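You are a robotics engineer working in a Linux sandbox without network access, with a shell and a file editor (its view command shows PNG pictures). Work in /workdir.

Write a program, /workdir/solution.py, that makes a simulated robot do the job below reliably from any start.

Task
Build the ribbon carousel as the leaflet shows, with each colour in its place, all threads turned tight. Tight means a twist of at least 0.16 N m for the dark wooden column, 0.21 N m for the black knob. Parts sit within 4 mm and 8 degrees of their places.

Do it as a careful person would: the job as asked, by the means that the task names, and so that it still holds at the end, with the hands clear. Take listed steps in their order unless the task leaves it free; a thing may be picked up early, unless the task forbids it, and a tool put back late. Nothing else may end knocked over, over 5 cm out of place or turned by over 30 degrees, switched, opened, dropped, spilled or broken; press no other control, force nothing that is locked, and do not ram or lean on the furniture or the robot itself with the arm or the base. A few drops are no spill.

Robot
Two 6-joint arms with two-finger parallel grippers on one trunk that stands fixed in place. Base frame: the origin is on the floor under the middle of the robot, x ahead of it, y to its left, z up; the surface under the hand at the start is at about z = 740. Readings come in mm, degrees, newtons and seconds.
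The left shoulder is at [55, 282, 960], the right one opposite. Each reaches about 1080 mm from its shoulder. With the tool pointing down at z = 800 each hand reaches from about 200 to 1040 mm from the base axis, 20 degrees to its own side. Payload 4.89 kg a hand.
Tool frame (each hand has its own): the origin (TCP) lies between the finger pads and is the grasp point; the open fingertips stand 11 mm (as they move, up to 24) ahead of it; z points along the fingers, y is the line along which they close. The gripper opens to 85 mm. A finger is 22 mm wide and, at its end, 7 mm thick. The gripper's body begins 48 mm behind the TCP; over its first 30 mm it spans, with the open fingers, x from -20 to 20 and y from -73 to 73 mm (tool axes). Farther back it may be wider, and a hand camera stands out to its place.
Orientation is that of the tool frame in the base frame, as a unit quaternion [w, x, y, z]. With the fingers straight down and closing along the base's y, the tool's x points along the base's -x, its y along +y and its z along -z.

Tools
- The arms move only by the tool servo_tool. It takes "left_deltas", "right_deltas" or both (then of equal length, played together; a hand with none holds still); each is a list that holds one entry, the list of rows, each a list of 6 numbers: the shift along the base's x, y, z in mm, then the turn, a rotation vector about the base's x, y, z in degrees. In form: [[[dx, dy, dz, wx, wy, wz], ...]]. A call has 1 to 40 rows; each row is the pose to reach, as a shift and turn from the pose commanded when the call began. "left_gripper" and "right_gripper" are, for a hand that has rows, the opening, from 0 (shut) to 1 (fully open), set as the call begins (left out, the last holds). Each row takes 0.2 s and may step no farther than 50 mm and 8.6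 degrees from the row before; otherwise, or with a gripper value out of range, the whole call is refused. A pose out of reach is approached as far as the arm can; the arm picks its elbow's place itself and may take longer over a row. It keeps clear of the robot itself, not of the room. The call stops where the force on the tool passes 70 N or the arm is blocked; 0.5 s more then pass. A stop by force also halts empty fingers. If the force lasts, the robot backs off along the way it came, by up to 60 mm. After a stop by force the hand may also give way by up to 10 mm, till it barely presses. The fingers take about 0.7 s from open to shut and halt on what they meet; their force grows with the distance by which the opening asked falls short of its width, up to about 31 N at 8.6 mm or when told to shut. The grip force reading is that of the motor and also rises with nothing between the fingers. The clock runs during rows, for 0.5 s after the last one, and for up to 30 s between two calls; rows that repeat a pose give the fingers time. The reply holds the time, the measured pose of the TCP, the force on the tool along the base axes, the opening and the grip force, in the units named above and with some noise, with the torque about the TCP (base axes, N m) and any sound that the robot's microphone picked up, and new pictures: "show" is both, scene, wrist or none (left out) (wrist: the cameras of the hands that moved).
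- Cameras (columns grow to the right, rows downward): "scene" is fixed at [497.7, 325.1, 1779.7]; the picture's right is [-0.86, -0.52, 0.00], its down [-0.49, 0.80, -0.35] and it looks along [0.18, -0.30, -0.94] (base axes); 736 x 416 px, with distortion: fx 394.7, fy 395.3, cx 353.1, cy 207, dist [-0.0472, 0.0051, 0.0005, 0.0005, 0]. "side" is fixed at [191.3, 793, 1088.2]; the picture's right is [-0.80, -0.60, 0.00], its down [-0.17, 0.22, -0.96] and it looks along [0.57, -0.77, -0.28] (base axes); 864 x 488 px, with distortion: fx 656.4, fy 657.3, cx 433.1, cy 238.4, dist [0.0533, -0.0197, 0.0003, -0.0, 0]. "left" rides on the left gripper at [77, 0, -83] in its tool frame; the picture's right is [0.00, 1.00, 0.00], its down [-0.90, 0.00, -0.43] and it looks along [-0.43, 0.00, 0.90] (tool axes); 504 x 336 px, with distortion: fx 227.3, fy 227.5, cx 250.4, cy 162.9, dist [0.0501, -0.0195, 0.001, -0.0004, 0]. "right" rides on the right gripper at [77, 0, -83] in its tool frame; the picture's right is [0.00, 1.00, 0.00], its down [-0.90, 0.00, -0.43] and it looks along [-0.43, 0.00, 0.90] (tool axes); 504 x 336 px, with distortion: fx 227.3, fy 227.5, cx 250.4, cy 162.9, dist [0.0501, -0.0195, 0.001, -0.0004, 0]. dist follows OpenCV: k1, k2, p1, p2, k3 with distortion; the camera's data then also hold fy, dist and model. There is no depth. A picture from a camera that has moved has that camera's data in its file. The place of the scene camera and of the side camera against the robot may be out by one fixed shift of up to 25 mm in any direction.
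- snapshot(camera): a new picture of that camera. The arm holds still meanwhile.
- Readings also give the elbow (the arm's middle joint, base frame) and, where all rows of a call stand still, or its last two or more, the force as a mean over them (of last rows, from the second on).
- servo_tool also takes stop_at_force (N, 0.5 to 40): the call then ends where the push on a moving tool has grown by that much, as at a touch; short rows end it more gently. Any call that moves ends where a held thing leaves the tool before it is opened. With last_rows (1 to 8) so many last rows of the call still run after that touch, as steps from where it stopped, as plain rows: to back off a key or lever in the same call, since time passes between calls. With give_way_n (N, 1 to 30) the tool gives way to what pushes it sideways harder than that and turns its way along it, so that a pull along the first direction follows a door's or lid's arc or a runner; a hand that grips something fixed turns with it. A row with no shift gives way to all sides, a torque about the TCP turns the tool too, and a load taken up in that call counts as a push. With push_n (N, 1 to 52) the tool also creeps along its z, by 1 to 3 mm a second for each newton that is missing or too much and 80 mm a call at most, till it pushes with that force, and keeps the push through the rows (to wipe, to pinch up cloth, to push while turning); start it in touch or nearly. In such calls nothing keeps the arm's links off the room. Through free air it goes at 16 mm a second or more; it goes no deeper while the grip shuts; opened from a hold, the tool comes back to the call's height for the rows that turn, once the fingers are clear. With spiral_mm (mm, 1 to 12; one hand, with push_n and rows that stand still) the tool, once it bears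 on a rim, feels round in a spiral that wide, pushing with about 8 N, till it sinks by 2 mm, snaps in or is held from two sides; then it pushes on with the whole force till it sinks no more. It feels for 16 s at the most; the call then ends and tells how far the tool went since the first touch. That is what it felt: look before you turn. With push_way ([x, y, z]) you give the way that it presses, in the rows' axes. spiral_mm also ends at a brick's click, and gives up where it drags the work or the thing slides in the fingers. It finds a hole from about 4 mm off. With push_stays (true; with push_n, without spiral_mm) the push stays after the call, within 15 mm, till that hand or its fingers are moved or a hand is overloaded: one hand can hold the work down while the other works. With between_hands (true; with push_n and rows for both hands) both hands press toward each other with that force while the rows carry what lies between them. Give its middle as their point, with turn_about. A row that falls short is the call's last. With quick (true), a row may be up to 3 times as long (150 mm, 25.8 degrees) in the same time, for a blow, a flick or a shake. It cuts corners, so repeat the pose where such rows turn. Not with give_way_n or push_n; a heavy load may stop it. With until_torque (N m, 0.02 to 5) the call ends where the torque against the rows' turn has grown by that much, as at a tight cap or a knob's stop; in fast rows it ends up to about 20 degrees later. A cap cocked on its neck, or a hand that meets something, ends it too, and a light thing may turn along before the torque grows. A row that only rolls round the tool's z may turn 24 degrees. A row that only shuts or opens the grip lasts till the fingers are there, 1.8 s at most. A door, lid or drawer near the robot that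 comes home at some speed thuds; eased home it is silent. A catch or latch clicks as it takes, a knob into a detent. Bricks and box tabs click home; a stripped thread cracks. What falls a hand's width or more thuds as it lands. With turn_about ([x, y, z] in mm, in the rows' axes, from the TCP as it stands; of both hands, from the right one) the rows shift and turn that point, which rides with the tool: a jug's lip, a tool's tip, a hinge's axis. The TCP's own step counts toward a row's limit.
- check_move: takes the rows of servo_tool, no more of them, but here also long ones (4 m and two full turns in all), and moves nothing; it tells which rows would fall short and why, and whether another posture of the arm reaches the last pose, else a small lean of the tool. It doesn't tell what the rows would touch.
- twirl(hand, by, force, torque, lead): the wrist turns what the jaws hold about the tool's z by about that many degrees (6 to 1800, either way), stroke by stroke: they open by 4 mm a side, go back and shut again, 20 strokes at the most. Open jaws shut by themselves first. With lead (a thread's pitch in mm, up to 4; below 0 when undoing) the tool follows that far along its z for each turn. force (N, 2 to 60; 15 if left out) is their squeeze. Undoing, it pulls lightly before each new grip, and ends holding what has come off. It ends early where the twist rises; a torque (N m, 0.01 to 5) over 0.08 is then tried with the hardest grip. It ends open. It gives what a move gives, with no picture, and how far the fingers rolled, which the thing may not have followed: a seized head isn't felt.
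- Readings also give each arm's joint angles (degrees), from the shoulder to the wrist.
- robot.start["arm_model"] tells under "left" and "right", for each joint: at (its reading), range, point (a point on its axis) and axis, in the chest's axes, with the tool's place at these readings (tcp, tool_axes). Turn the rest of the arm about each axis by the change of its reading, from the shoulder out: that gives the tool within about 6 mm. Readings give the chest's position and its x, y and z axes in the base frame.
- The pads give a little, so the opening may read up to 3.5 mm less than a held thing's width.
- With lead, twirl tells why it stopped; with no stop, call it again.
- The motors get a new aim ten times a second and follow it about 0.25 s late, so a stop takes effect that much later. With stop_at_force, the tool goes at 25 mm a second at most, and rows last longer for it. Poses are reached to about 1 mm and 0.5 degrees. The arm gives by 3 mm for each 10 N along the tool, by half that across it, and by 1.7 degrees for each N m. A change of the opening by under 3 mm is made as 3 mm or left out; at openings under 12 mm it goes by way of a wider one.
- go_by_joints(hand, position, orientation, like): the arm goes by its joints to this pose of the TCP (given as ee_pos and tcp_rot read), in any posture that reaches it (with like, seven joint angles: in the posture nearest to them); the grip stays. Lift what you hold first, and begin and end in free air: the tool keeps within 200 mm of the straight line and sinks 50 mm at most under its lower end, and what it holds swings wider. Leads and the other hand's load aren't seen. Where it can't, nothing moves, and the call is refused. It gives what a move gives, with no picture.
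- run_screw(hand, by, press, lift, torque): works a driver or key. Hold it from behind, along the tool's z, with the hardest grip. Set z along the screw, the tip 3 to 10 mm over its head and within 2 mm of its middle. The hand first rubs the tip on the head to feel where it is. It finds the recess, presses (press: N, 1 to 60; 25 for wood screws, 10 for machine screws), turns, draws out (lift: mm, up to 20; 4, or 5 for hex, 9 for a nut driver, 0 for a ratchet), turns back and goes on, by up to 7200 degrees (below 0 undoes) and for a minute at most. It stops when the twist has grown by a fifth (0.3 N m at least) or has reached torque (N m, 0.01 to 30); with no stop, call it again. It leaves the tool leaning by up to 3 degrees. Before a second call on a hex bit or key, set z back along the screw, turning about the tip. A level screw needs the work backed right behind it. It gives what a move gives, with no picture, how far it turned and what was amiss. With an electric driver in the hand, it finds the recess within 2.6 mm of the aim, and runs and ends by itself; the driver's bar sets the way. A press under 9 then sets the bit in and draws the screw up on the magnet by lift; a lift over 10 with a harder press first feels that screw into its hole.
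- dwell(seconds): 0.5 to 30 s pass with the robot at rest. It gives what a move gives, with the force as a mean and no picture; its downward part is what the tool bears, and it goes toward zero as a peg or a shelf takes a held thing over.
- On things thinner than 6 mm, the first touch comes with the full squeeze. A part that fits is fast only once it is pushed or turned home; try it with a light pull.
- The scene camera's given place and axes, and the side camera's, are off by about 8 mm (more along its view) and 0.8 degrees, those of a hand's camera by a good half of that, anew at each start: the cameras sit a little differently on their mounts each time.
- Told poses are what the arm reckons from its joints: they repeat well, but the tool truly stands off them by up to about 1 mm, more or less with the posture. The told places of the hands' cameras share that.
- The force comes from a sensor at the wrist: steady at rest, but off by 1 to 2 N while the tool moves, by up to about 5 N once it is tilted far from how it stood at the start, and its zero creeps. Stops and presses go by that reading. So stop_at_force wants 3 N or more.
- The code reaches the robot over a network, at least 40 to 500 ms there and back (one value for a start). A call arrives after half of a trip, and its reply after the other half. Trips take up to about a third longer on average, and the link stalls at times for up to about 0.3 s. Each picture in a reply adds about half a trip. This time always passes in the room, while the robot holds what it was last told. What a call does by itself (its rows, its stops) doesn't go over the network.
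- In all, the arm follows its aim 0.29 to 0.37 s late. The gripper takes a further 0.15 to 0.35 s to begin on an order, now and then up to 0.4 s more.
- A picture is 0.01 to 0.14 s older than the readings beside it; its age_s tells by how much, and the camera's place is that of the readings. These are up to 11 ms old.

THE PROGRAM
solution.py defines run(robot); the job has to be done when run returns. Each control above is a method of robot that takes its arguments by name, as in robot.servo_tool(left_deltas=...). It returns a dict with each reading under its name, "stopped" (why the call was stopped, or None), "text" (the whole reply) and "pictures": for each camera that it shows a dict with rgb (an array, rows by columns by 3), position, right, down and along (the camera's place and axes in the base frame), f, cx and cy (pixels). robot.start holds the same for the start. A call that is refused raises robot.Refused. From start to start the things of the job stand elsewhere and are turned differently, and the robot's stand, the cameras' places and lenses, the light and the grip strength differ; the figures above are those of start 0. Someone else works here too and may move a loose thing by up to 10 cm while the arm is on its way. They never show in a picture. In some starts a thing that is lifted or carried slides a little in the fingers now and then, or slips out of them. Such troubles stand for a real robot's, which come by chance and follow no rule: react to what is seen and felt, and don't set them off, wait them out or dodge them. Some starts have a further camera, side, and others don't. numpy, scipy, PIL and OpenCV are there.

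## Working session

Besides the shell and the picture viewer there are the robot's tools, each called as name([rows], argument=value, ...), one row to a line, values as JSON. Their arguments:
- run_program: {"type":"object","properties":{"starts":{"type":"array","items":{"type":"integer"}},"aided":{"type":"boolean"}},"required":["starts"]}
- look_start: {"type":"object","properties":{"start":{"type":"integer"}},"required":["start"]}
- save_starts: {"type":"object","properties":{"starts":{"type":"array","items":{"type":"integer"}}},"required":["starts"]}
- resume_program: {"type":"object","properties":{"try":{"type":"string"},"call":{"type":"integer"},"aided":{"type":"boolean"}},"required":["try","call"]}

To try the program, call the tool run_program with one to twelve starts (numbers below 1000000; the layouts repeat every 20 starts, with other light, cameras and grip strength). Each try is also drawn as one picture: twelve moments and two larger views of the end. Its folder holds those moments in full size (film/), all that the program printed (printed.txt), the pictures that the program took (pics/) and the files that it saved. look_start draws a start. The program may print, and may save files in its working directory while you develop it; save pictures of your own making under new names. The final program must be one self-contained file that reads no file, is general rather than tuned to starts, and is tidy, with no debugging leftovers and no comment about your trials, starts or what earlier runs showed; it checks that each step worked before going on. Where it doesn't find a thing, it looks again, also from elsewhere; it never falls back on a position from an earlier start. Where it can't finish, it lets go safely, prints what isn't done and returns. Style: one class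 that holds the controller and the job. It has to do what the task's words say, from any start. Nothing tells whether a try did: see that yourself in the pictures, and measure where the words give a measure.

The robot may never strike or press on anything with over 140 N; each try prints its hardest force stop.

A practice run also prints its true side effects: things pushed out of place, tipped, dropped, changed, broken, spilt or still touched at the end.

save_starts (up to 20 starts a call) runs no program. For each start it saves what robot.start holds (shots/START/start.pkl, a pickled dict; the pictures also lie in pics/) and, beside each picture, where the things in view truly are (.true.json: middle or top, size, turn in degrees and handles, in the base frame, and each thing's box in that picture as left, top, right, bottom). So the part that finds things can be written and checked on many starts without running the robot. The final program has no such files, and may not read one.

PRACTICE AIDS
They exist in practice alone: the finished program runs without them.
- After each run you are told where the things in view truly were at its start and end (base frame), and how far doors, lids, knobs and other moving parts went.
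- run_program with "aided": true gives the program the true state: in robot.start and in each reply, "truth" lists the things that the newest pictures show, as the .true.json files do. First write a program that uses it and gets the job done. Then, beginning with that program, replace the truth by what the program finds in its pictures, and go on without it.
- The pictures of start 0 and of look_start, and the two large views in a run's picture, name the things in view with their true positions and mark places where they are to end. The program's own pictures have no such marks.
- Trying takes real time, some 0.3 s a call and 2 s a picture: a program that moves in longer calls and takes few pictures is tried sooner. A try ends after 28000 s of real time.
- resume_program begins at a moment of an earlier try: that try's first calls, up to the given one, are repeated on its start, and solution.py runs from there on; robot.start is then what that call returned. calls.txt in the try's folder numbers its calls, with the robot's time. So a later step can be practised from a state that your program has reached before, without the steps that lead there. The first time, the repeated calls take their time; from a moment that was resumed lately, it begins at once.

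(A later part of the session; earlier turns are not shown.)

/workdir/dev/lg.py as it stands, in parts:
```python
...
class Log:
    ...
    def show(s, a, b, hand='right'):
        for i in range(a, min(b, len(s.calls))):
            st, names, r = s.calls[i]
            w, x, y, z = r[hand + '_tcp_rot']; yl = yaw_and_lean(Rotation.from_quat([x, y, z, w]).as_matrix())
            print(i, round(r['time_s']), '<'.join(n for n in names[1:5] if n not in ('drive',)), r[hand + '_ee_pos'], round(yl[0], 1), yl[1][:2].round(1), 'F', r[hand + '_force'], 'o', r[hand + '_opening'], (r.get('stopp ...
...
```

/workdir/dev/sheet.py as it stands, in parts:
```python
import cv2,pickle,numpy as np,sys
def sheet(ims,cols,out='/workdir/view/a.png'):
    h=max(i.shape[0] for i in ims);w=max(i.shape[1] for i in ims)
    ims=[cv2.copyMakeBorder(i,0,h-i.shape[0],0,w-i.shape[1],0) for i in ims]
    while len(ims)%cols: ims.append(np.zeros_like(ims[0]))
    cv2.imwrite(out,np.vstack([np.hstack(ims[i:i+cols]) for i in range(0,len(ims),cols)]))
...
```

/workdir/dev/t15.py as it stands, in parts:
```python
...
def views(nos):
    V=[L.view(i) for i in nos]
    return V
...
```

run_program(starts=[200,201,202,203,204,205,206,207,208,209,210,211], aided=true)

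```text
start 200: the program ran to its end; ended at 1372 s after 724 calls; force stops 0; side effects: none; picture: runs/019_start200/film.png
truly, at the start (base frame, mm): carousel foot middle [711.0, 71.0, 758.0], turned -91.0 degrees; wooden spindle middle [579.0, -282.0, 807.0], turned -100.0 degrees; wooden spindle middle [653.0, -294.0, 807.0], turned -100.0 degrees; wooden spindle middle [727.0, -307.0, 807.0], turned -100.0 degrees; purple ribbon spool middle [637.0, 382.0, 767.0], turned -96.0 degrees; yellow ribbon spool middle [665.0, 467.0, 765.0], turned -40.0 degrees; red ribbon spool middle [705.0, 283.0, 761.0], turned -90.0 degrees; teal ribbon spool middle [529.0, 375.0, 758.0], turned -135.0 degrees; pink ribbon spool middle [780.0, 290.0, 756.0], turned -53.0 degrees; blue ribbon spool middle [742.0, 451.0, 761.0], turned -8.0 degrees; orange ribbon spool middle [810.0, 365.0, 760.0], turned -90.0 degrees; green ribbon spool middle [586.0, 232.0, 755.0], turned -35.0 degrees; three-armed cover middle [806.0, -193.0, 760.0], turned -100.0 degrees; dark wooden column middle [652.0, -213.0, 808.0], turned -100.0 degrees; black knob middle [578.0, -398.0, 752.0], turned 91.0 degrees; carousel parts board middle [712.0, -213.0, 751.0], turned -100.0 degrees
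truly, at the end (base frame, mm): carousel foot middle [711.0, 71.0, 758.0], turned -91.0 degrees; wooden spindle middle [683.0, 25.0, 821.0], turned -86.0 degrees; wooden spindle middle [686.0, 119.0, 821.0], turned -117.0 degrees; wooden spindle middle [765.0, 69.0, 821.0], turned -101.0 degrees; purple ribbon spool middle [764.0, 70.0, 797.0], turned -100.0 degrees; yellow ribbon spool middle [765.0, 69.0, 837.0], turned -47.0 degrees; red ribbon spool middle [685.0, 119.0, 791.0], turned -101.0 degrees; teal ribbon spool middle [686.0, 119.0, 820.0], turned -167.0 degrees; pink ribbon spool middle [686.0, 119.0, 844.0], turned -70.0 degrees; blue ribbon spool middle [683.0, 25.0, 791.0], turned 4.0 degrees; orange ribbon spool middle [683.0, 25.0, 820.0], turned -62.0 degrees; green ribbon spool middle [682.0, 25.0, 844.0], turned -26.0 degrees; three-armed cover middle [725.0, 70.0, 869.0], turned 87.0 degrees; dark wooden column middle [711.0, 71.0, 823.0], turned -35.0 degrees; black knob middle [711.0, 71.0, 886.0], turned 7.0 degrees; closet door middle [577.0, -666.0, 1056.0], slid to 880.0 (shut 0.0, open 880.0)
truly, parts that move: closet door slides from 0 (shut) to 880 (open) mm: 880 at the start, 880 to 880 on the way, 880 at the end
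Trouble: the dark wooden column left the fingers.
Trouble: the blue spool has moved.
Trouble: the yellow spool left the fingers.
Trouble: the cover left the fingers.
Trouble: the black knob left the fingers.
The carousel is built.

start 201: the program ran to its end; ended at 1579 s after 705 calls; force stops 0; side effects: none; picture: runs/019_start201/film.png
truly, at the start (base frame, mm): carousel foot middle [702.0, -10.0, 758.0], turned -135.0 degrees; wooden spindle middle [592.0, -378.0, 807.0], turned -91.0 degrees; wooden spindle middle [667.0, -379.0, 807.0], turned -91.0 degrees; wooden spindle middle [741.0, -381.0, 807.0], turned -91.0 degrees; purple ribbon spool middle [533.0, 214.0, 766.0], turned 129.0 degrees; yellow ribbon spool middle [658.0, 328.0, 765.0], turned -1.0 degrees; red ribbon spool middle [707.0, 237.0, 761.0], turned -92.0 degrees; teal ribbon spool middle [576.0, 400.0, 760.0], turned -120.0 degrees; pink ribbon spool middle [657.0, 401.0, 756.0], turned -106.0 degrees; blue ribbon spool middle [734.0, 349.0, 761.0], turned 148.0 degrees; orange ribbon spool middle [788.0, 246.0, 760.0], turned -113.0 degrees; green ribbon spool middle [638.0, 240.0, 756.0], turned 163.0 degrees; three-armed cover middle [803.0, -257.0, 760.0], turned -91.0 degrees; dark wooden column middle [653.0, -299.0, 808.0], turned -91.0 degrees; black knob middle [564.0, -194.0, 758.0], turned -178.0 degrees; ribbon spool board middle [710.0, 319.0, 743.0], turned -92.0 degrees
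truly, at the end (base frame, mm): carousel foot middle [702.0, -10.0, 758.0], turned -135.0 degrees; wooden spindle middle [592.0, -378.0, 807.0], turned -91.0 degrees; wooden spindle middle [667.0, -379.0, 807.0], turned -91.0 degrees; wooden spindle middle [742.0, -381.0, 807.0], turned -91.0 degrees; purple ribbon spool middle [533.0, 214.0, 766.0], turned 129.0 degrees; yellow ribbon spool middle [658.0, 328.0, 765.0], turned -1.0 degrees; red ribbon spool middle [707.0, 237.0, 761.0], turned -92.0 degrees; teal ribbon spool middle [576.0, 400.0, 760.0], turned -120.0 degrees; pink ribbon spool middle [657.0, 401.0, 756.0], turned -106.0 degrees; blue ribbon spool middle [734.0, 349.0, 761.0], turned 148.0 degrees; orange ribbon spool middle [788.0, 246.0, 760.0], turned -113.0 degrees; green ribbon spool middle [638.0, 240.0, 756.0], turned 163.0 degrees; three-armed cover middle [803.0, -257.0, 760.0], turned -92.0 degrees; dark wooden column middle [643.0, -318.0, 759.0], turned -29.0 degrees; black knob middle [564.0, -194.0, 758.0], turned -178.0 degrees; closet door middle [577.0, -716.0, 1056.0], slid to 880.0 (shut 0.0, open 880.0)
truly, parts that move: closet door slides from 0 (shut) to 880 (open) mm: 880 at the start, 880 to 880 on the way, 880 at the end
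Trouble: the dark wooden column left the fingers.
Trouble: the dark wooden column has moved.
Trouble: the dark wooden column left the fingers.
Trouble: the dark wooden column would not stand up.
Trouble: the dark wooden column left the fingers.
Trouble: the dark wooden column would not stand up.
Trouble: the dark wooden column would not stand up.
Trouble: the dark wooden column would not stand up.
Not done: dark wooden column, back spindle, left spindle, right spindle, blue spool, red spool, purple spool, orange spool, teal spool, yellow spool, green spool, pink spool, cover, black knob.

start 202: the program ran to its end; ended at 1165 s after 671 calls; force stops 0; side effects: none; picture: runs/019_start202/film.png
truly, at the start (base frame, mm): carousel foot middle [663.0, -1.0, 758.0], turned 87.0 degrees; wooden spindle middle [542.0, -350.0, 807.0], turned -94.0 degrees; wooden spindle middle [617.0, -355.0, 807.0], turned -94.0 degrees; wooden spindle middle [692.0, -361.0, 807.0], turned -94.0 degrees; purple ribbon spool middle [564.0, 313.0, 767.0], turned 28.0 degrees; yellow ribbon spool middle [738.0, 278.0, 765.0], turned 75.0 degrees; red ribbon spool middle [644.0, 297.0, 761.0], turned -28.0 degrees; teal ribbon spool middle [481.0, 412.0, 758.0], turned 117.0 degrees; pink ribbon spool middle [629.0, 462.0, 756.0], turned -80.0 degrees; blue ribbon spool middle [655.0, 365.0, 761.0], turned -90.0 degrees; orange ribbon spool middle [760.0, 365.0, 760.0], turned -90.0 degrees; green ribbon spool middle [539.0, 235.0, 755.0], turned -177.0 degrees; three-armed cover middle [759.0, -240.0, 760.0], turned -94.0 degrees; dark wooden column middle [608.0, -274.0, 808.0], turned -94.0 degrees; black knob middle [655.0, -284.0, 758.0], turned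 142.0 degrees; carousel parts board middle [668.0, -269.0, 751.0], turned -94.0 degrees
truly, at the end (base frame, mm): carousel foot middle [663.0, -1.0, 758.0], turned 87.0 degrees; wooden spindle middle [687.0, -49.0, 821.0], turned -113.0 degrees; wooden spindle middle [693.0, 44.0, 821.0], turned -83.0 degrees; wooden spindle middle [609.0, 1.0, 821.0], turned -98.0 degrees; purple ribbon spool middle [609.0, 1.0, 797.0], turned 23.0 degrees; yellow ribbon spool middle [610.0, 1.0, 837.0], turned 73.0 degrees; red ribbon spool middle [687.0, -49.0, 791.0], turned -60.0 degrees; teal ribbon spool middle [688.0, -49.0, 820.0], turned 84.0 degrees; pink ribbon spool middle [687.0, -50.0, 844.0], turned -98.0 degrees; blue ribbon spool middle [693.0, 43.0, 791.0], turned -108.0 degrees; orange ribbon spool middle [693.0, 44.0, 820.0], turned -63.0 degrees; green ribbon spool middle [692.0, 43.0, 844.0], turned -165.0 degrees; three-armed cover middle [670.0, -13.0, 869.0], turned -153.0 degrees; dark wooden column middle [663.0, -1.0, 823.0], turned -114.0 degrees; black knob middle [663.0, -1.0, 886.0], turned 119.0 degrees; closet door middle [527.0, -666.0, 1056.0], slid to 880.0 (shut 0.0, open 880.0)
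truly, parts that move: closet door slides from 0 (shut) to 880 (open) mm: 880 at the start, 880 to 880 on the way, 880 at the end
Trouble: the dark wooden column left the fingers.
Trouble: the cover left the fingers.
Trouble: the black knob left the fingers.
The carousel is built.

start 203: the program ran to its end; ended at 1603 s after 720 calls; force stops 0; side effects: none; picture: runs/019_start203/film.png
truly, at the start (base frame, mm): carousel foot middle [602.0, 80.0, 758.0], turned -32.0 degrees; wooden spindle middle [535.0, -355.0, 807.0], turned -90.0 degrees; wooden spindle middle [610.0, -355.0, 807.0], turned -90.0 degrees; wooden spindle middle [685.0, -355.0, 807.0], turned -90.0 degrees; purple ribbon spool middle [550.0, 364.0, 767.0], turned -89.0 degrees; yellow ribbon spool middle [692.0, 431.0, 765.0], turned 88.0 degrees; red ribbon spool middle [754.0, 301.0, 761.0], turned -74.0 degrees; teal ribbon spool middle [548.0, 446.0, 760.0], turned -89.0 degrees; pink ribbon spool middle [625.0, 468.0, 756.0], turned 90.0 degrees; blue ribbon spool middle [671.0, 321.0, 761.0], turned 151.0 degrees; orange ribbon spool middle [763.0, 381.0, 760.0], turned 180.0 degrees; green ribbon spool middle [538.0, 266.0, 756.0], turned 62.0 degrees; three-armed cover middle [744.0, -230.0, 760.0], turned -90.0 degrees; dark wooden column middle [595.0, -275.0, 808.0], turned -90.0 degrees; black knob middle [539.0, -127.0, 755.0], turned -165.0 degrees; ribbon spool board middle [655.0, 366.0, 743.0], turned -89.0 degrees
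truly, at the end (base frame, mm): carousel foot middle [602.0, 80.0, 758.0], turned -32.0 degrees; wooden spindle middle [548.0, 83.0, 821.0], turned -88.0 degrees; wooden spindle middle [627.0, 32.0, 821.0], turned -109.0 degrees; wooden spindle middle [632.0, 125.0, 821.0], turned -77.0 degrees; purple ribbon spool middle [632.0, 125.0, 797.0], turned -60.0 degrees; yellow ribbon spool middle [632.0, 125.0, 837.0], turned 101.0 degrees; red ribbon spool middle [548.0, 82.0, 791.0], turned -77.0 degrees; teal ribbon spool middle [549.0, 82.0, 820.0], turned -85.0 degrees; pink ribbon spool middle [549.0, 83.0, 844.0], turned 81.0 degrees; blue ribbon spool middle [627.0, 32.0, 791.0], turned 143.0 degrees; orange ribbon spool middle [627.0, 31.0, 820.0], turned 148.0 degrees; green ribbon spool middle [627.0, 32.0, 844.0], turned 46.0 degrees; three-armed cover middle [610.0, 91.0, 869.0], turned -35.0 degrees; dark wooden column middle [602.0, 80.0, 823.0], turned 15.0 degrees; black knob middle [602.0, 80.0, 886.0], turned -167.0 degrees; closet door middle [527.0, -666.0, 1056.0], slid to 880.0 (shut 0.0, open 880.0)
truly, parts that move: closet door slides from 0 (shut) to 880 (open) mm: 880 at the start, 880 to 880 on the way, 880 at the end
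Trouble: the dark wooden column left the fingers.
Trouble: the cover left the fingers.
Trouble: the black knob left the fingers.
The carousel is built.

start 204: the program ran to its end; ended at 1480 s after 669 calls; force stops 0; side effects: none; picture: runs/019_start204/film.png
truly, at the start (base frame, mm): carousel foot middle [651.0, 14.0, 758.0], turned 34.0 degrees; wooden spindle middle [587.0, -342.0, 807.0], turned -91.0 degrees; wooden spindle middle [662.0, -343.0, 807.0], turned -91.0 degrees; wooden spindle middle [737.0, -344.0, 807.0], turned -91.0 degrees; purple ribbon spool middle [623.0, 272.0, 767.0], turned -22.0 degrees; yellow ribbon spool middle [807.0, 422.0, 765.0], turned -13.0 degrees; red ribbon spool middle [701.0, 289.0, 761.0], turned -88.0 degrees; teal ribbon spool middle [574.0, 481.0, 760.0], turned 72.0 degrees; pink ribbon spool middle [657.0, 462.0, 756.0], turned 137.0 degrees; blue ribbon spool middle [698.0, 371.0, 761.0], turned -88.0 degrees; orange ribbon spool middle [769.0, 349.0, 760.0], turned -179.0 degrees; green ribbon spool middle [529.0, 312.0, 755.0], turned 98.0 degrees; three-armed cover middle [798.0, -220.0, 760.0], turned -91.0 degrees; dark wooden column middle [649.0, -262.0, 808.0], turned -91.0 degrees; black knob middle [798.0, -321.0, 758.0], turned 129.0 degrees; carousel parts board middle [709.0, -253.0, 751.0], turned -91.0 degrees
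truly, at the end (base frame, mm): carousel foot middle [653.0, 13.0, 758.0], turned 30.0 degrees; wooden spindle middle [708.0, 12.0, 821.0], turned -90.0 degrees; wooden spindle middle [627.0, -34.0, 821.0], turned -75.0 degrees; wooden spindle middle [627.0, 59.0, 821.0], turned -104.0 degrees; purple ribbon spool middle [627.0, 59.0, 797.0], turned -31.0 degrees; yellow ribbon spool middle [628.0, 59.0, 837.0], turned -29.0 degrees; red ribbon spool middle [627.0, -35.0, 791.0], turned -56.0 degrees; teal ribbon spool middle [627.0, -34.0, 820.0], turned 104.0 degrees; pink ribbon spool middle [627.0, -34.0, 844.0], turned 152.0 degrees; blue ribbon spool middle [708.0, 12.0, 791.0], turned -87.0 degrees; orange ribbon spool middle [708.0, 12.0, 820.0], turned -179.0 degrees; green ribbon spool middle [708.0, 12.0, 844.0], turned 98.0 degrees; three-armed cover middle [668.0, 13.0, 869.0], turned -92.0 degrees; dark wooden column middle [653.0, 13.0, 823.0], turned -92.0 degrees; black knob middle [653.0, 12.0, 886.0], turned 121.0 degrees; closet door middle [577.0, -666.0, 1056.0], slid to 880.0 (shut 0.0, open 880.0)
truly, parts that move: closet door slides from 0 (shut) to 880 (open) mm: 880 at the start, 880 to 880 on the way, 880 at the end
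Trouble: the dark wooden column left the fingers.
Trouble: the cover left the fingers.
Trouble: the black knob left the fingers.
The carousel is built.

start 205: the program ran to its end; ended at 1262 s after 688 calls; force stops 0; side effects: none; picture: runs/019_start205/film.png
truly, at the start (base frame, mm): carousel foot middle [651.0, 91.0, 758.0], turned -59.0 degrees; wooden spindle middle [539.0, -307.0, 807.0], turned -84.0 degrees; wooden spindle middle [613.0, -299.0, 807.0], turned -84.0 degrees; wooden spindle middle [688.0, -291.0, 807.0], turned -84.0 degrees; purple ribbon spool middle [533.0, 350.0, 767.0], turned 94.0 degrees; yellow ribbon spool middle [766.0, 500.0, 765.0], turned -84.0 degrees; red ribbon spool middle [679.0, 325.0, 761.0], turned -84.0 degrees; teal ribbon spool middle [500.0, 493.0, 760.0], turned -173.0 degrees; pink ribbon spool middle [628.0, 429.0, 756.0], turned -83.0 degrees; blue ribbon spool middle [707.0, 420.0, 761.0], turned 106.0 degrees; orange ribbon spool middle [747.0, 356.0, 760.0], turned 104.0 degrees; green ribbon spool middle [609.0, 322.0, 756.0], turned 142.0 degrees; three-armed cover middle [734.0, -161.0, 760.0], turned -84.0 degrees; dark wooden column middle [590.0, -221.0, 808.0], turned -84.0 degrees; black knob middle [529.0, -226.0, 758.0], turned 147.0 degrees; carousel parts board middle [649.0, -205.0, 751.0], turned -84.0 degrees
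truly, at the end (base frame, mm): carousel foot middle [649.0, 92.0, 758.0], turned -61.0 degrees; wooden spindle middle [604.0, 122.0, 821.0], turned -93.0 degrees; wooden spindle middle [645.0, 38.0, 821.0], turned -94.0 degrees; wooden spindle middle [698.0, 115.0, 821.0], turned -95.0 degrees; purple ribbon spool middle [697.0, 117.0, 798.0], turned 94.0 degrees; yellow ribbon spool middle [697.0, 115.0, 837.0], turned -85.0 degrees; red ribbon spool middle [603.0, 121.0, 792.0], turned -82.0 degrees; teal ribbon spool middle [605.0, 121.0, 821.0], turned -173.0 degrees; pink ribbon spool middle [605.0, 123.0, 844.0], turned -83.0 degrees; blue ribbon spool middle [647.0, 38.0, 792.0], turned 162.0 degrees; orange ribbon spool middle [646.0, 38.0, 821.0], turned 42.0 degrees; green ribbon spool middle [644.0, 38.0, 844.0], turned -175.0 degrees; three-armed cover middle [638.0, 100.0, 869.0], turned -128.0 degrees; dark wooden column middle [649.0, 92.0, 823.0], turned -61.0 degrees; black knob middle [649.0, 92.0, 886.0], turned -37.0 degrees; closet door middle [527.0, -616.0, 1056.0], slid to 880.0 (shut 0.0, open 880.0)
truly, parts that move: closet door slides from 0 (shut) to 880 (open) mm: 880 at the start, 880 to 880 on the way, 880 at the end
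Trouble: the dark wooden column left the fingers.
Trouble: the cover left the fingers.
Trouble: the black knob left the fingers.
The carousel is built.

start 206: the program ran to its end; ended at 1359 s after 644 calls; force stops 0; side effects: none; picture: runs/019_start206/film.png
truly, at the start (base frame, mm): carousel foot middle [791.0, -35.0, 758.0], turned -1.0 degrees; wooden spindle middle [622.0, -423.0, 807.0], turned -101.0 degrees; wooden spindle middle [695.0, -437.0, 807.0], turned -101.0 degrees; wooden spindle middle [769.0, -452.0, 807.0], turned -101.0 degrees; purple ribbon spool middle [926.0, 334.0, 766.0], turned -82.0 degrees; yellow ribbon spool middle [831.0, 325.0, 765.0], turned 14.0 degrees; red ribbon spool middle [711.0, 203.0, 761.0], turned 87.0 degrees; teal ribbon spool middle [683.0, 397.0, 759.0], turned 180.0 degrees; pink ribbon spool middle [755.0, 347.0, 756.0], turned -90.0 degrees; blue ribbon spool middle [755.0, 265.0, 761.0], turned -90.0 degrees; orange ribbon spool middle [840.0, 243.0, 760.0], turned 54.0 degrees; green ribbon spool middle [592.0, 136.0, 755.0], turned 70.0 degrees; three-armed cover middle [851.0, -341.0, 760.0], turned -101.0 degrees; dark wooden column middle [696.0, -356.0, 808.0], turned -101.0 degrees; black knob middle [717.0, -231.0, 758.0], turned 177.0 degrees; ribbon spool board middle [755.0, 265.0, 743.0], turned -90.0 degrees
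truly, at the end (base frame, mm): carousel foot middle [791.0, -35.0, 758.0], turned -1.0 degrees; wooden spindle middle [744.0, -61.0, 821.0], turned -102.0 degrees; wooden spindle middle [792.0, 19.0, 821.0], turned -101.0 degrees; wooden spindle middle [837.0, -63.0, 821.0], turned -102.0 degrees; purple ribbon spool middle [792.0, 18.0, 797.0], turned -126.0 degrees; yellow ribbon spool middle [791.0, 19.0, 837.0], turned 59.0 degrees; red ribbon spool middle [745.0, -61.0, 791.0], turned 87.0 degrees; teal ribbon spool middle [745.0, -61.0, 820.0], turned 150.0 degrees; pink ribbon spool middle [745.0, -61.0, 844.0], turned -91.0 degrees; blue ribbon spool middle [838.0, -62.0, 791.0], turned -113.0 degrees; orange ribbon spool middle [837.0, -62.0, 820.0], turned 38.0 degrees; green ribbon spool middle [837.0, -63.0, 844.0], turned 68.0 degrees; three-armed cover middle [803.0, -42.0, 869.0], turned -121.0 degrees; dark wooden column middle [791.0, -35.0, 823.0], turned -96.0 degrees; black knob middle [698.0, -353.0, 762.0], turned 110.0 degrees; carousel parts board middle [757.0, -358.0, 751.0], turned -101.0 degrees
Trouble: the dark wooden column left the fingers.
Trouble: the teal spool has moved.
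Trouble: the cover left the fingers.
Trouble: the black knob left the fingers.
Trouble: the right hand did not get where it should.
Trouble: the right hand did not get where it should.
Trouble: the right hand did not get where it should.
Trouble: the black knob has moved.
Trouble: the fingers did not get round the black knob.
Trouble: the black knob has moved.
Trouble: the black knob has moved.
Not done: black knob.

start 207: the program ran to its end; ended at 1394 s after 708 calls; force stops 0; side effects: none; picture: runs/019_start207/film.png
truly, at the start (base frame, mm): carousel foot middle [712.0, -48.0, 758.0], turned 22.0 degrees; wooden spindle middle [534.0, -406.0, 807.0], turned -88.0 degrees; wooden spindle middle [609.0, -403.0, 807.0], turned -88.0 degrees; wooden spindle middle [684.0, -400.0, 807.0], turned -88.0 degrees; purple ribbon spool middle [570.0, 307.0, 767.0], turned -21.0 degrees; yellow ribbon spool middle [755.0, 408.0, 765.0], turned -86.0 degrees; red ribbon spool middle [684.0, 244.0, 761.0], turned 154.0 degrees; teal ribbon spool middle [477.0, 380.0, 758.0], turned 75.0 degrees; pink ribbon spool middle [662.0, 414.0, 756.0], turned -132.0 degrees; blue ribbon spool middle [662.0, 337.0, 761.0], turned -91.0 degrees; orange ribbon spool middle [766.0, 268.0, 760.0], turned 11.0 degrees; green ribbon spool middle [586.0, 205.0, 756.0], turned -106.0 degrees; three-armed cover middle [738.0, -273.0, 760.0], turned -88.0 degrees; dark wooden column middle [591.0, -324.0, 808.0], turned -88.0 degrees; black knob middle [464.0, -451.0, 756.0], turned -59.0 degrees; carousel parts board middle [650.0, -311.0, 751.0], turned -88.0 degrees
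truly, at the end (base frame, mm): carousel foot middle [712.0, -48.0, 758.0], turned 22.0 degrees; wooden spindle middle [677.0, -90.0, 821.0], turned -79.0 degrees; wooden spindle middle [765.0, -56.0, 821.0], turned -85.0 degrees; wooden spindle middle [691.0, 2.0, 821.0], turned -60.0 degrees; purple ribbon spool middle [692.0, 2.0, 797.0], turned -38.0 degrees; yellow ribbon spool middle [691.0, 2.0, 837.0], turned -110.0 degrees; red ribbon spool middle [677.0, -90.0, 791.0], turned 179.0 degrees; teal ribbon spool middle [678.0, -90.0, 820.0], turned -5.0 degrees; pink ribbon spool middle [676.0, -90.0, 844.0], turned -114.0 degrees; blue ribbon spool middle [765.0, -56.0, 791.0], turned -114.0 degrees; orange ribbon spool middle [765.0, -56.0, 820.0], turned 21.0 degrees; green ribbon spool middle [764.0, -57.0, 844.0], turned -99.0 degrees; three-armed cover middle [706.0, -35.0, 869.0], turned -160.0 degrees; dark wooden column middle [712.0, -48.0, 823.0], turned 69.0 degrees; black knob middle [732.0, -148.0, 756.0], turned 107.0 degrees; closet door middle [527.0, -716.0, 1056.0], slid to 880.0 (shut 0.0, open 880.0)
truly, parts that move: closet door slides from 0 (shut) to 880 (open) mm: 880 at the start, 880 to 880 on the way, 880 at the end
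Trouble: the dark wooden column left the fingers.
Trouble: the cover left the fingers.
Trouble: the black knob left the fingers.
Trouble: the fingers did not get round the black knob.
Trouble: the fingers did not get round the black knob.
Trouble: the fingers did not get round the black knob.
Trouble: the fingers did not get round the black knob.
Trouble: the fingers did not get round the black knob.
Trouble: the fingers did not get round the black knob.
Trouble: the fingers did not get round the black knob.
Not done: black knob.

start 208: the program ran to its end; ended at 391 s after 202 calls; force stops 0; side effects: none; picture: runs/019_start208/film.png
truly, at the start (base frame, mm): carousel foot middle [776.0, 83.0, 758.0], turned -93.0 degrees; wooden spindle middle [639.0, -288.0, 807.0], turned -92.0 degrees; wooden spindle middle [714.0, -290.0, 807.0], turned -92.0 degrees; wooden spindle middle [789.0, -293.0, 807.0], turned -92.0 degrees; purple ribbon spool middle [647.0, 374.0, 767.0], turned 59.0 degrees; yellow ribbon spool middle [840.0, 505.0, 765.0], turned -97.0 degrees; red ribbon spool middle [739.0, 327.0, 761.0], turned -98.0 degrees; teal ribbon spool middle [656.0, 474.0, 760.0], turned -79.0 degrees; pink ribbon spool middle [735.0, 508.0, 756.0], turned -61.0 degrees; blue ribbon spool middle [746.0, 413.0, 761.0], turned -88.0 degrees; orange ribbon spool middle [828.0, 389.0, 760.0], turned -24.0 degrees; green ribbon spool middle [651.0, 278.0, 755.0], turned -122.0 degrees; three-armed cover middle [851.0, -169.0, 760.0], turned -92.0 degrees; dark wooden column middle [701.0, -210.0, 808.0], turned -92.0 degrees; black knob middle [853.0, -302.0, 758.0], turned 26.0 degrees; ribbon spool board middle [746.0, 413.0, 743.0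], turned -88.0 degrees
truly, at the end (base frame, mm): carousel foot middle [776.0, 83.0, 758.0], turned -93.0 degrees; wooden spindle middle [639.0, -288.0, 807.0], turned -93.0 degrees; wooden spindle middle [714.0, -291.0, 807.0], turned -94.0 degrees; wooden spindle middle [790.0, -292.0, 807.0], turned -92.0 degrees; purple ribbon spool middle [647.0, 374.0, 767.0], turned 59.0 degrees; yellow ribbon spool middle [840.0, 505.0, 765.0], turned -97.0 degrees; red ribbon spool middle [739.0, 327.0, 761.0], turned -98.0 degrees; teal ribbon spool middle [656.0, 474.0, 760.0], turned -79.0 degrees; pink ribbon spool middle [735.0, 508.0, 756.0], turned -61.0 degrees; blue ribbon spool middle [746.0, 413.0, 761.0], turned -88.0 degrees; orange ribbon spool middle [828.0, 389.0, 760.0], turned -24.0 degrees; green ribbon spool middle [651.0, 278.0, 755.0], turned -122.0 degrees; three-armed cover middle [849.0, -166.0, 760.0], turned -86.0 degrees; dark wooden column middle [664.0, -255.0, 759.0], turned 25.0 degrees; black knob middle [853.0, -301.0, 758.0], turned 26.0 degrees; closet door middle [627.0, -616.0, 1056.0], slid to 880.0 (shut 0.0, open 880.0)
truly, parts that move: closet door slides from 0 (shut) to 880 (open) mm: 880 at the start, 880 to 880 on the way, 880 at the end
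Trouble: the dark wooden column left the fingers.
Trouble: something is in the way to the dark wooden column.
Trouble: something is in the way to the dark wooden column.
Trouble: something is in the way to the dark wooden column.
Trouble: something is in the way to the dark wooden column.
Trouble: something is in the way to the dark wooden column.
Trouble: something is in the way to the dark wooden column.
Trouble: something is in the way to the dark wooden column.
Not done: dark wooden column, back spindle, left spindle, right spindle, blue spool, red spool, purple spool, orange spool, teal spool, yellow spool, green spool, pink spool, cover, black knob.

start 209: the program ran to its end; ended at 1245 s after 637 calls; force stops 0; side effects: none; picture: runs/019_start209/film.png
truly, at the start (base frame, mm): carousel foot middle [553.0, 93.0, 758.0], turned 16.0 degrees; wooden spindle middle [506.0, -314.0, 807.0], turned -78.0 degrees; wooden spindle middle [579.0, -299.0, 807.0], turned -78.0 degrees; wooden spindle middle [653.0, -283.0, 807.0], turned -78.0 degrees; purple ribbon spool middle [463.0, 492.0, 767.0], turned -105.0 degrees; yellow ribbon spool middle [710.0, 521.0, 765.0], turned -94.0 degrees; red ribbon spool middle [605.0, 333.0, 761.0], turned -90.0 degrees; teal ribbon spool middle [430.0, 416.0, 758.0], turned 164.0 degrees; pink ribbon spool middle [710.0, 326.0, 756.0], turned -3.0 degrees; blue ribbon spool middle [605.0, 415.0, 761.0], turned -90.0 degrees; orange ribbon spool middle [706.0, 452.0, 760.0], turned -176.0 degrees; green ribbon spool middle [461.0, 326.0, 756.0], turned 83.0 degrees; three-armed cover middle [684.0, -149.0, 760.0], turned -78.0 degrees; dark wooden column middle [548.0, -224.0, 808.0],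 turned -78.0 degrees; black knob middle [475.0, -244.0, 758.0], turned 155.0 degrees; carousel parts board middle [605.0, -201.0, 751.0], turned -78.0 degrees
truly, at the end (base frame, mm): carousel foot middle [552.0, 93.0, 758.0], turned 16.0 degrees; wooden spindle middle [515.0, 54.0, 821.0], turned -77.0 degrees; wooden spindle middle [605.0, 80.0, 821.0], turned -78.0 degrees; wooden spindle middle [538.0, 145.0, 821.0], turned -62.0 degrees; purple ribbon spool middle [538.0, 146.0, 797.0], turned -134.0 degrees; yellow ribbon spool middle [538.0, 146.0, 837.0], turned -123.0 degrees; red ribbon spool middle [515.0, 55.0, 791.0], turned -89.0 degrees; teal ribbon spool middle [516.0, 54.0, 820.0], turned 46.0 degrees; pink ribbon spool middle [515.0, 55.0, 844.0], turned -3.0 degrees; blue ribbon spool middle [605.0, 80.0, 791.0], turned -90.0 degrees; orange ribbon spool middle [605.0, 80.0, 820.0], turned 139.0 degrees; green ribbon spool middle [605.0, 81.0, 844.0], turned 84.0 degrees; three-armed cover middle [566.0, 90.0, 869.0], turned -104.0 degrees; dark wooden column middle [552.0, 93.0, 823.0], turned -79.0 degrees; black knob middle [552.0, 93.0, 886.0], turned 146.0 degrees; closet door middle [477.0, -616.0, 1056.0], slid to 880.0 (shut 0.0, open 880.0)
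truly, parts that move: closet door slides from 0 (shut) to 880 (open) mm: 880 at the start, 880 to 880 on the way, 880 at the end
Trouble: the dark wooden column left the fingers.
Trouble: the cover left the fingers.
Trouble: the black knob left the fingers.
The carousel is built.

start 210: the program ran to its end; ended at 334 s after 159 calls; force stops 0; side effects: none; picture: runs/019_start210/film.png
truly, at the start (base frame, mm): carousel foot middle [733.0, -63.0, 758.0], turned 16.0 degrees; wooden spindle middle [535.0, -405.0, 807.0], turned -90.0 degrees; wooden spindle middle [610.0, -405.0, 807.0], turned -90.0 degrees; wooden spindle middle [685.0, -405.0, 807.0], turned -90.0 degrees; purple ribbon spool middle [717.0, 452.0, 765.0], turned -96.0 degrees; yellow ribbon spool middle [761.0, 238.0, 765.0], turned 84.0 degrees; red ribbon spool middle [655.0, 233.0, 761.0], turned -90.0 degrees; teal ribbon spool middle [493.0, 362.0, 760.0], turned 172.0 degrees; pink ribbon spool middle [636.0, 403.0, 756.0], turned -117.0 degrees; blue ribbon spool middle [618.0, 315.0, 761.0], turned -11.0 degrees; orange ribbon spool middle [722.0, 317.0, 760.0], turned 22.0 degrees; green ribbon spool middle [505.0, 193.0, 756.0], turned 123.0 degrees; three-armed cover middle [744.0, -280.0, 760.0], turned -90.0 degrees; dark wooden column middle [595.0, -325.0, 808.0], turned -90.0 degrees; black knob middle [623.0, -247.0, 758.0], turned 97.0 degrees; carousel parts board middle [655.0, -315.0, 751.0], turned -90.0 degrees
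truly, at the end (base frame, mm): carousel foot middle [733.0, -63.0, 758.0], turned 16.0 degrees; wooden spindle middle [535.0, -405.0, 807.0], turned -90.0 degrees; wooden spindle middle [610.0, -405.0, 807.0], turned -90.0 degrees; wooden spindle middle [685.0, -405.0, 807.0], turned -90.0 degrees; purple ribbon spool middle [717.0, 452.0, 765.0], turned -96.0 degrees; yellow ribbon spool middle [761.0, 238.0, 765.0], turned 84.0 degrees; red ribbon spool middle [655.0, 233.0, 761.0], turned -90.0 degrees; teal ribbon spool middle [493.0, 362.0, 760.0], turned 172.0 degrees; pink ribbon spool middle [636.0, 403.0, 756.0], turned -117.0 degrees; blue ribbon spool middle [618.0, 315.0, 761.0], turned -11.0 degrees; orange ribbon spool middle [722.0, 317.0, 760.0], turned 22.0 degrees; green ribbon spool middle [505.0, 193.0, 756.0], turned 123.0 degrees; three-armed cover middle [744.0, -280.0, 760.0], turned -90.0 degrees; dark wooden column middle [578.0, -129.0, 753.0], turned 36.0 degrees; black knob middle [623.0, -247.0, 758.0], turned 97.0 degrees; closet door middle [527.0, -716.0, 1056.0], slid to 880.0 (shut 0.0, open 880.0)
truly, parts that move: closet door slides from 0 (shut) to 880 (open) mm: 880 at the start, 880 to 880 on the way, 880 at the end
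Trouble: the dark wooden column left the fingers.
Trouble: the rows must be a list of 1 to 40 entries.
Trouble: the dark wooden column would not go into its place.
Trouble: the dark wooden column left the fingers.
Trouble: the rows must be a list of 1 to 40 entries.
Trouble: the dark wooden column would not go into its place.
Trouble: the rows must be a list of 1 to 40 entries.
Trouble: the dark wooden column would not go into its place.
Not done: dark wooden column, back spindle, left spindle, right spindle, blue spool, red spool, purple spool, orange spool, teal spool, yellow spool, green spool, pink spool, cover, black knob.

start 211: the program ran to its end; ended at 341 s after 192 calls; force stops 0; side effects: none; picture: runs/019_start211/film.png
truly, at the start (base frame, mm): carousel foot middle [678.0, 83.0, 758.0], turned -110.0 degrees; wooden spindle middle [585.0, -305.0, 807.0], turned -90.0 degrees; wooden spindle middle [660.0, -305.0, 807.0], turned -90.0 degrees; wooden spindle middle [735.0, -305.0, 807.0], turned -90.0 degrees; purple ribbon spool middle [565.0, 328.0, 767.0], turned -39.0 degrees; yellow ribbon spool middle [745.0, 511.0, 765.0], turned 28.0 degrees; red ribbon spool middle [664.0, 336.0, 761.0], turned -168.0 degrees; teal ribbon spool middle [571.0, 531.0, 760.0], turned 7.0 degrees; pink ribbon spool middle [803.0, 345.0, 756.0], turned 52.0 degrees; blue ribbon spool middle [716.0, 418.0, 761.0], turned -141.0 degrees; orange ribbon spool middle [788.0, 434.0, 760.0], turned 179.0 degrees; green ribbon spool middle [653.0, 532.0, 756.0], turned 31.0 degrees; three-armed cover middle [794.0, -180.0, 760.0], turned -90.0 degrees; dark wooden column middle [645.0, -225.0, 808.0], turned -90.0 degrees; black knob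 middle [576.0, -64.0, 755.0], turned -167.0 degrees; ribbon spool board middle [701.0, 419.0, 743.0], turned -92.0 degrees
truly, at the end (base frame, mm): carousel foot middle [678.0, 83.0, 758.0], turned -110.0 degrees; wooden spindle middle [585.0, -305.0, 807.0], turned -90.0 degrees; wooden spindle middle [656.0, -306.0, 807.0], turned -90.0 degrees; wooden spindle middle [735.0, -305.0, 807.0], turned -90.0 degrees; purple ribbon spool middle [565.0, 328.0, 767.0], turned -39.0 degrees; yellow ribbon spool middle [745.0, 511.0, 765.0], turned 28.0 degrees; red ribbon spool middle [664.0, 336.0, 761.0], turned -168.0 degrees; teal ribbon spool middle [571.0, 531.0, 760.0], turned 7.0 degrees; pink ribbon spool middle [803.0, 345.0, 756.0], turned 52.0 degrees; blue ribbon spool middle [716.0, 418.0, 761.0], turned -141.0 degrees; orange ribbon spool middle [788.0, 434.0, 760.0], turned 179.0 degrees; green ribbon spool middle [653.0, 532.0, 756.0], turned 31.0 degrees; three-armed cover middle [794.0, -180.0, 760.0], turned -90.0 degrees; dark wooden column middle [667.0, -273.0, 759.0], turned -67.0 degrees; black knob middle [576.0, -64.0, 755.0], turned -167.0 degrees; closet door middle [577.0, -616.0, 1056.0], slid to 880.0 (shut 0.0, open 880.0)
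truly, parts that move: closet door slides from 0 (shut) to 880 (open) mm: 880 at the start, 880 to 880 on the way, 880 at the end
Trouble: the dark wooden column left the fingers.
Trouble: the dark wooden column left the fingers.
Trouble: the fingers did not get round the dark wooden column.
Trouble: the fingers did not get round the dark wooden column.
Trouble: the fingers did not get round the dark wooden column.
Trouble: the fingers did not get round the dark wooden column.
Trouble: the fingers did not get round the dark wooden column.
Trouble: the fingers did not get round the dark wooden column.
Not done: dark wooden column, back spindle, left spindle, right spindle, blue spool, red spool, purple spool, orange spool, teal spool, yellow spool, green spool, pink spool, cover, black knob.
```

```bash
cd /workdir/runs; for s in 210 208 211; do echo == $s; head -22 019_start$s/events.txt | cut -c1-175 | sed 's/dark wooden //g' | head -16; done
```

```text
== 210
  80 c42 column: begin
 106 c46 column: take yaw/lean -0.0 [ 0. -0.  0.] pitch 0.0 open 41.5 at [ 593.65 -325.31  746.75] tilt 0.0
 123 c56 column: DROP 0.48 [ 672.32 -200.2   901.82] foot [731.69 -64.17]
 124 c57 column: NOTE heard thud
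 126 c58 column: TROUBLE the column left the fingers
 126 c58 column: begin
 154 c74 column: take yaw/lean -51.89 [0.62 0.49 0.  ] pitch 90.0 open 41.5 at [ 616.59 -181.92  752.52] tilt 89.21
 181 c85 column: NOTE travel touched [ 571.8 -405.5  850.2] [ 571.5  -405.37  784.57]
 181 c85 column: TROUBLE the rows must be a list of 1 to 40 entries
 181 c85 column: begin
 199 c91 column: set_down [ 616.42 -181.98  753.7 ] [-0.61  0.79 -0.01]
 199 c91 column: TROUBLE the column would not go into its place
 199 c91 column: begin
 209 c98 column: take yaw/lean -52.09 [0.58 0.46 0.  ] pitch 90.0 open 41.5 at [ 616.38 -182.16  752.6 ] tilt 89.26
 228 c107 column: TROUBLE the column left the fingers
 228 c107 column: begin
== 208
  74 c42 column: begin
 113 c46 column: take yaw/lean 0.0 [ -0. -12.   0.] pitch 12.0 open 41.5 at [ 701.51 -210.34  748.85] tilt 0.0
 128 c56 column: DROP 0.59 [762.66 -38.3  900.78] foot [775.89  82.91]
 130 c57 column: NOTE heard thud
 131 c58 column: TROUBLE the column left the fingers
 131 c58 column: begin
 144 c68 column: take yaw/lean 82.73 [ 3.18 -0.41  0.  ] pitch 90.0 open 41.5 at [ 756.69 -142.49  755.4 ] tilt 86.8
 175 c82 column: set_down [ 703.35 -303.48  769.91] [-0.5   0.86  0.  ]
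 185 c89 column: take yaw/lean 116.69 [-47.8  -24.03   0.  ] pitch 35.0 open 41.5 at [ 695.76 -308.76  759.03] tilt 88.5
 221 c103 column: NOTE travel touched [ 694.8 -209.3  863.9] [ 694.11 -209.02  854.97]
 225 c106 column: set_down [ 704.15 -212.25  767.06] [-0. -0.  1.]
 240 c117 column: take yaw/lean -18.37 [0.1  0.31 0.  ] pitch 90.0 open 41.5 at [ 830.03 -258.2   759.65] tilt 89.67
 265 c128 column: NOTE travel touched [ 671.7 -250.   786.4] [ 672.1  -249.15  783.85]
 269 c131 column: set_down [ 702.89 -303.68  773.9 ] [-0.5   0.87 -0.01]
 287 c144 column: take yaw/lean -66.5 [-3.55 -1.54  0.  ] pitch 90.0 open 41.5 at [ 648.17 -215.99  755.84] tilt 86.13
 294 c146 column: NOTE travel touched [ 672.  -270.1  850.8] [ 671.53 -269.72  815.83]
== 211
  78 c42 column: begin
  99 c46 column: take yaw/lean 0.0 [ 0. -0.  0.] pitch 0.0 open 41.5 at [ 644.99 -224.83  746.68] tilt 0.0
 114 c56 column: DROP 0.44 [670.79 -91.2  901.75] foot [678.44  82.59]
 115 c57 column: NOTE heard thud
 117 c58 column: TROUBLE the column left the fingers
 117 c58 column: begin
 130 c68 column: take yaw/lean -75.72 [-0.53 -0.14  0.  ] pitch 90.0 open 41.5 at [682.25 -42.19 758.07] tilt 89.45
 163 c82 column: set_down [ 587.56 -246.27  758.84] [0.94 0.34 0.  ]
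 173 c89 column: take yaw/lean 19.8 [-0.07  0.2   0.  ] pitch 90.0 open 41.5 at [ 588.63 -247.31  758.71] tilt 90.22
 194 c100 column: NOTE heard thud
 194 c100 column: TROUBLE the column left the fingers
 194 c100 column: begin
 211 c113 column: take yaw/lean 22.06 [-0.07  0.18  0.  ] pitch 90.0 open 41.5 at [ 608.46 -296.9   759.03] tilt 90.19
 224 c120 column: TROUBLE the fingers did not get round the column
 224 c120 column: begin
 233 c127 column: take yaw/lean 22.08 [ 0.39 -0.96  0.  ] pitch 90.0 open 41.5 at [ 608.29 -296.95  758.22] tilt 88.97
```

```bash
cd /workdir/dev && cat sheet.py | head -20; python - <<'E'
from lg import *
L=Log('019_start211'); L.show(95,101); L.show(114,121)
ims=[]
def pick(L,call): 
    i=min(range(len(L.views)),key=lambda i:abs(L.views[i]['call']-call)); return L.views[i]['v']['rgb'], L.views[i]['call']
for run,calls in (('019_start211',(89,113,119)),('019_start208',(89,117,144))):
    L=Log(run)
    for c in calls:
        im,cc=pick(L,c); im=np.ascontiguousarray(im[:,:,::-1]); cv2.putText(im,f'{run[-3:]} c{cc}',(5,20),0,0.6,(0,0,255),2); ims.append(im)
cv2.imwrite('/workdir/view/a.png',np.vstack([np.hstack(ims[:3]),np.hstack(ims[3:])]))
E
```

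```text
import cv2,pickle,numpy as np,sys
def sheet(ims,cols,out='/workdir/view/a.png'):
    h=max(i.shape[0] for i in ims);w=max(i.shape[1] for i in ims)
    ims=[cv2.copyMakeBorder(i,0,h-i.shape[0],0,w-i.shape[1],0) for i in ims]
    while len(ims)%cols: ims.append(np.zeros_like(ims[0]))
    cv2.imwrite(out,np.vstack([np.hstack(ims[i:i+cols]) for i in range(0,len(ims),cols)]))
if __name__=='__main__':
    L=pickle.load(open(sys.argv[1]+'/log.pkl','rb'))
    z=float(sys.argv[2]);cols=int(sys.argv[3]);crop=eval(sys.argv[4]) if len(sys.argv)>4 else None
    idx=eval(sys.argv[5]) if len(sys.argv)>5 else range(len(L))
    ims=[]
    for i in idx:
        im=L[i]['pic']['rgb'][:,:,::-1]
        if crop: im=im[crop[1]:crop[3],crop[0]:crop[2]]
        im=cv2.resize(im,None,fx=z,fy=z,interpolation=cv2.INTER_CUBIC)
        im=(255*(im/255.)**0.75).astype(np.uint8)
        cv2.putText(im,f"{i} {L[i]['tag']}",(3,16),0,0.55,(0,255,255),1);ims.append(im)
    sheet(ims,cols)
95 186 stay<look<take<stand_up [646.9, -226.3, 771.0] 19.7 [ 0.2 -0.2] F [1.0, -0.3, 0.1] o 42.0 
96 188 stay<close_on<take<stand_up [646.8, -226.3, 771.1] 19.7 [ 0.2 -0.2] F [0.6, -0.4, 0.8] o 25.5 
97 189 go<take<stand_up<fetch [647.1, -226.2, 801.5] 19.7 [ 0.2 -0.2] F [0.1, 0.0, -1.2] o 25.5 
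98 191 go<travel<set_down<lay_down [647.0, -226.7, 928.7] 19.7 [ 0.2 -0.2] F [0.5, -0.2, -1.2] o 25.5 
99 192 go<travel<set_down<lay_down [646.2, -224.8, 928.6] 20.2 [-0.   0.2] F [0.1, 0.2, -0.7] o 25.5 
100 194 feel<travel<set_down<lay_down [646.6, -224.7, 872.2] 20.2 [-0.   0.2] F [0.6, 0.4, -0.1] o 0.0 stopped in row 4 (right hand): the held thing left
114 213 go<travel<take<stand_up [666.7, -274.2, 927.1] 22.1 [-0.1  0.3] F [0.2, 0.1, 0.0] o 41.5 
115 218 feel<travel<take<stand_up [667.2, -273.4, 814.8] 22.0 [-0.1  0.3] F [0.5, -0.2, 0.2] o 41.5 
116 219 stay<look<take<stand_up [667.1, -273.4, 814.9] 22.0 [-0.1  0.3] F [0.7, -0.3, 0.0] o 41.5 
117 220 go<reach<take<stand_up [667.0, -273.4, 814.8] 22.0 [ 0.2 -0.2] F [0.5, 0.3, -0.2] o 41.5 
118 222 feel<take<stand_up<fetch [666.2, -274.2, 784.7] 22.0 [0.1 0.1] F [0.5, -0.2, 0.8] o 41.5 stopped in row 6 (right hand): the force on the to
119 223 stay<look<take<stand_up [666.2, -274.2, 784.9] 22.0 [ 0.1 -0.1] F [0.5, -0.1, 0.5] o 41.5 
120 224 go<take<stand_up<fetch [666.5, -272.7, 814.8] 22.0 [ 0.2 -0.3] F [-0.1, -0.5, -0.7] o 41.5 
```

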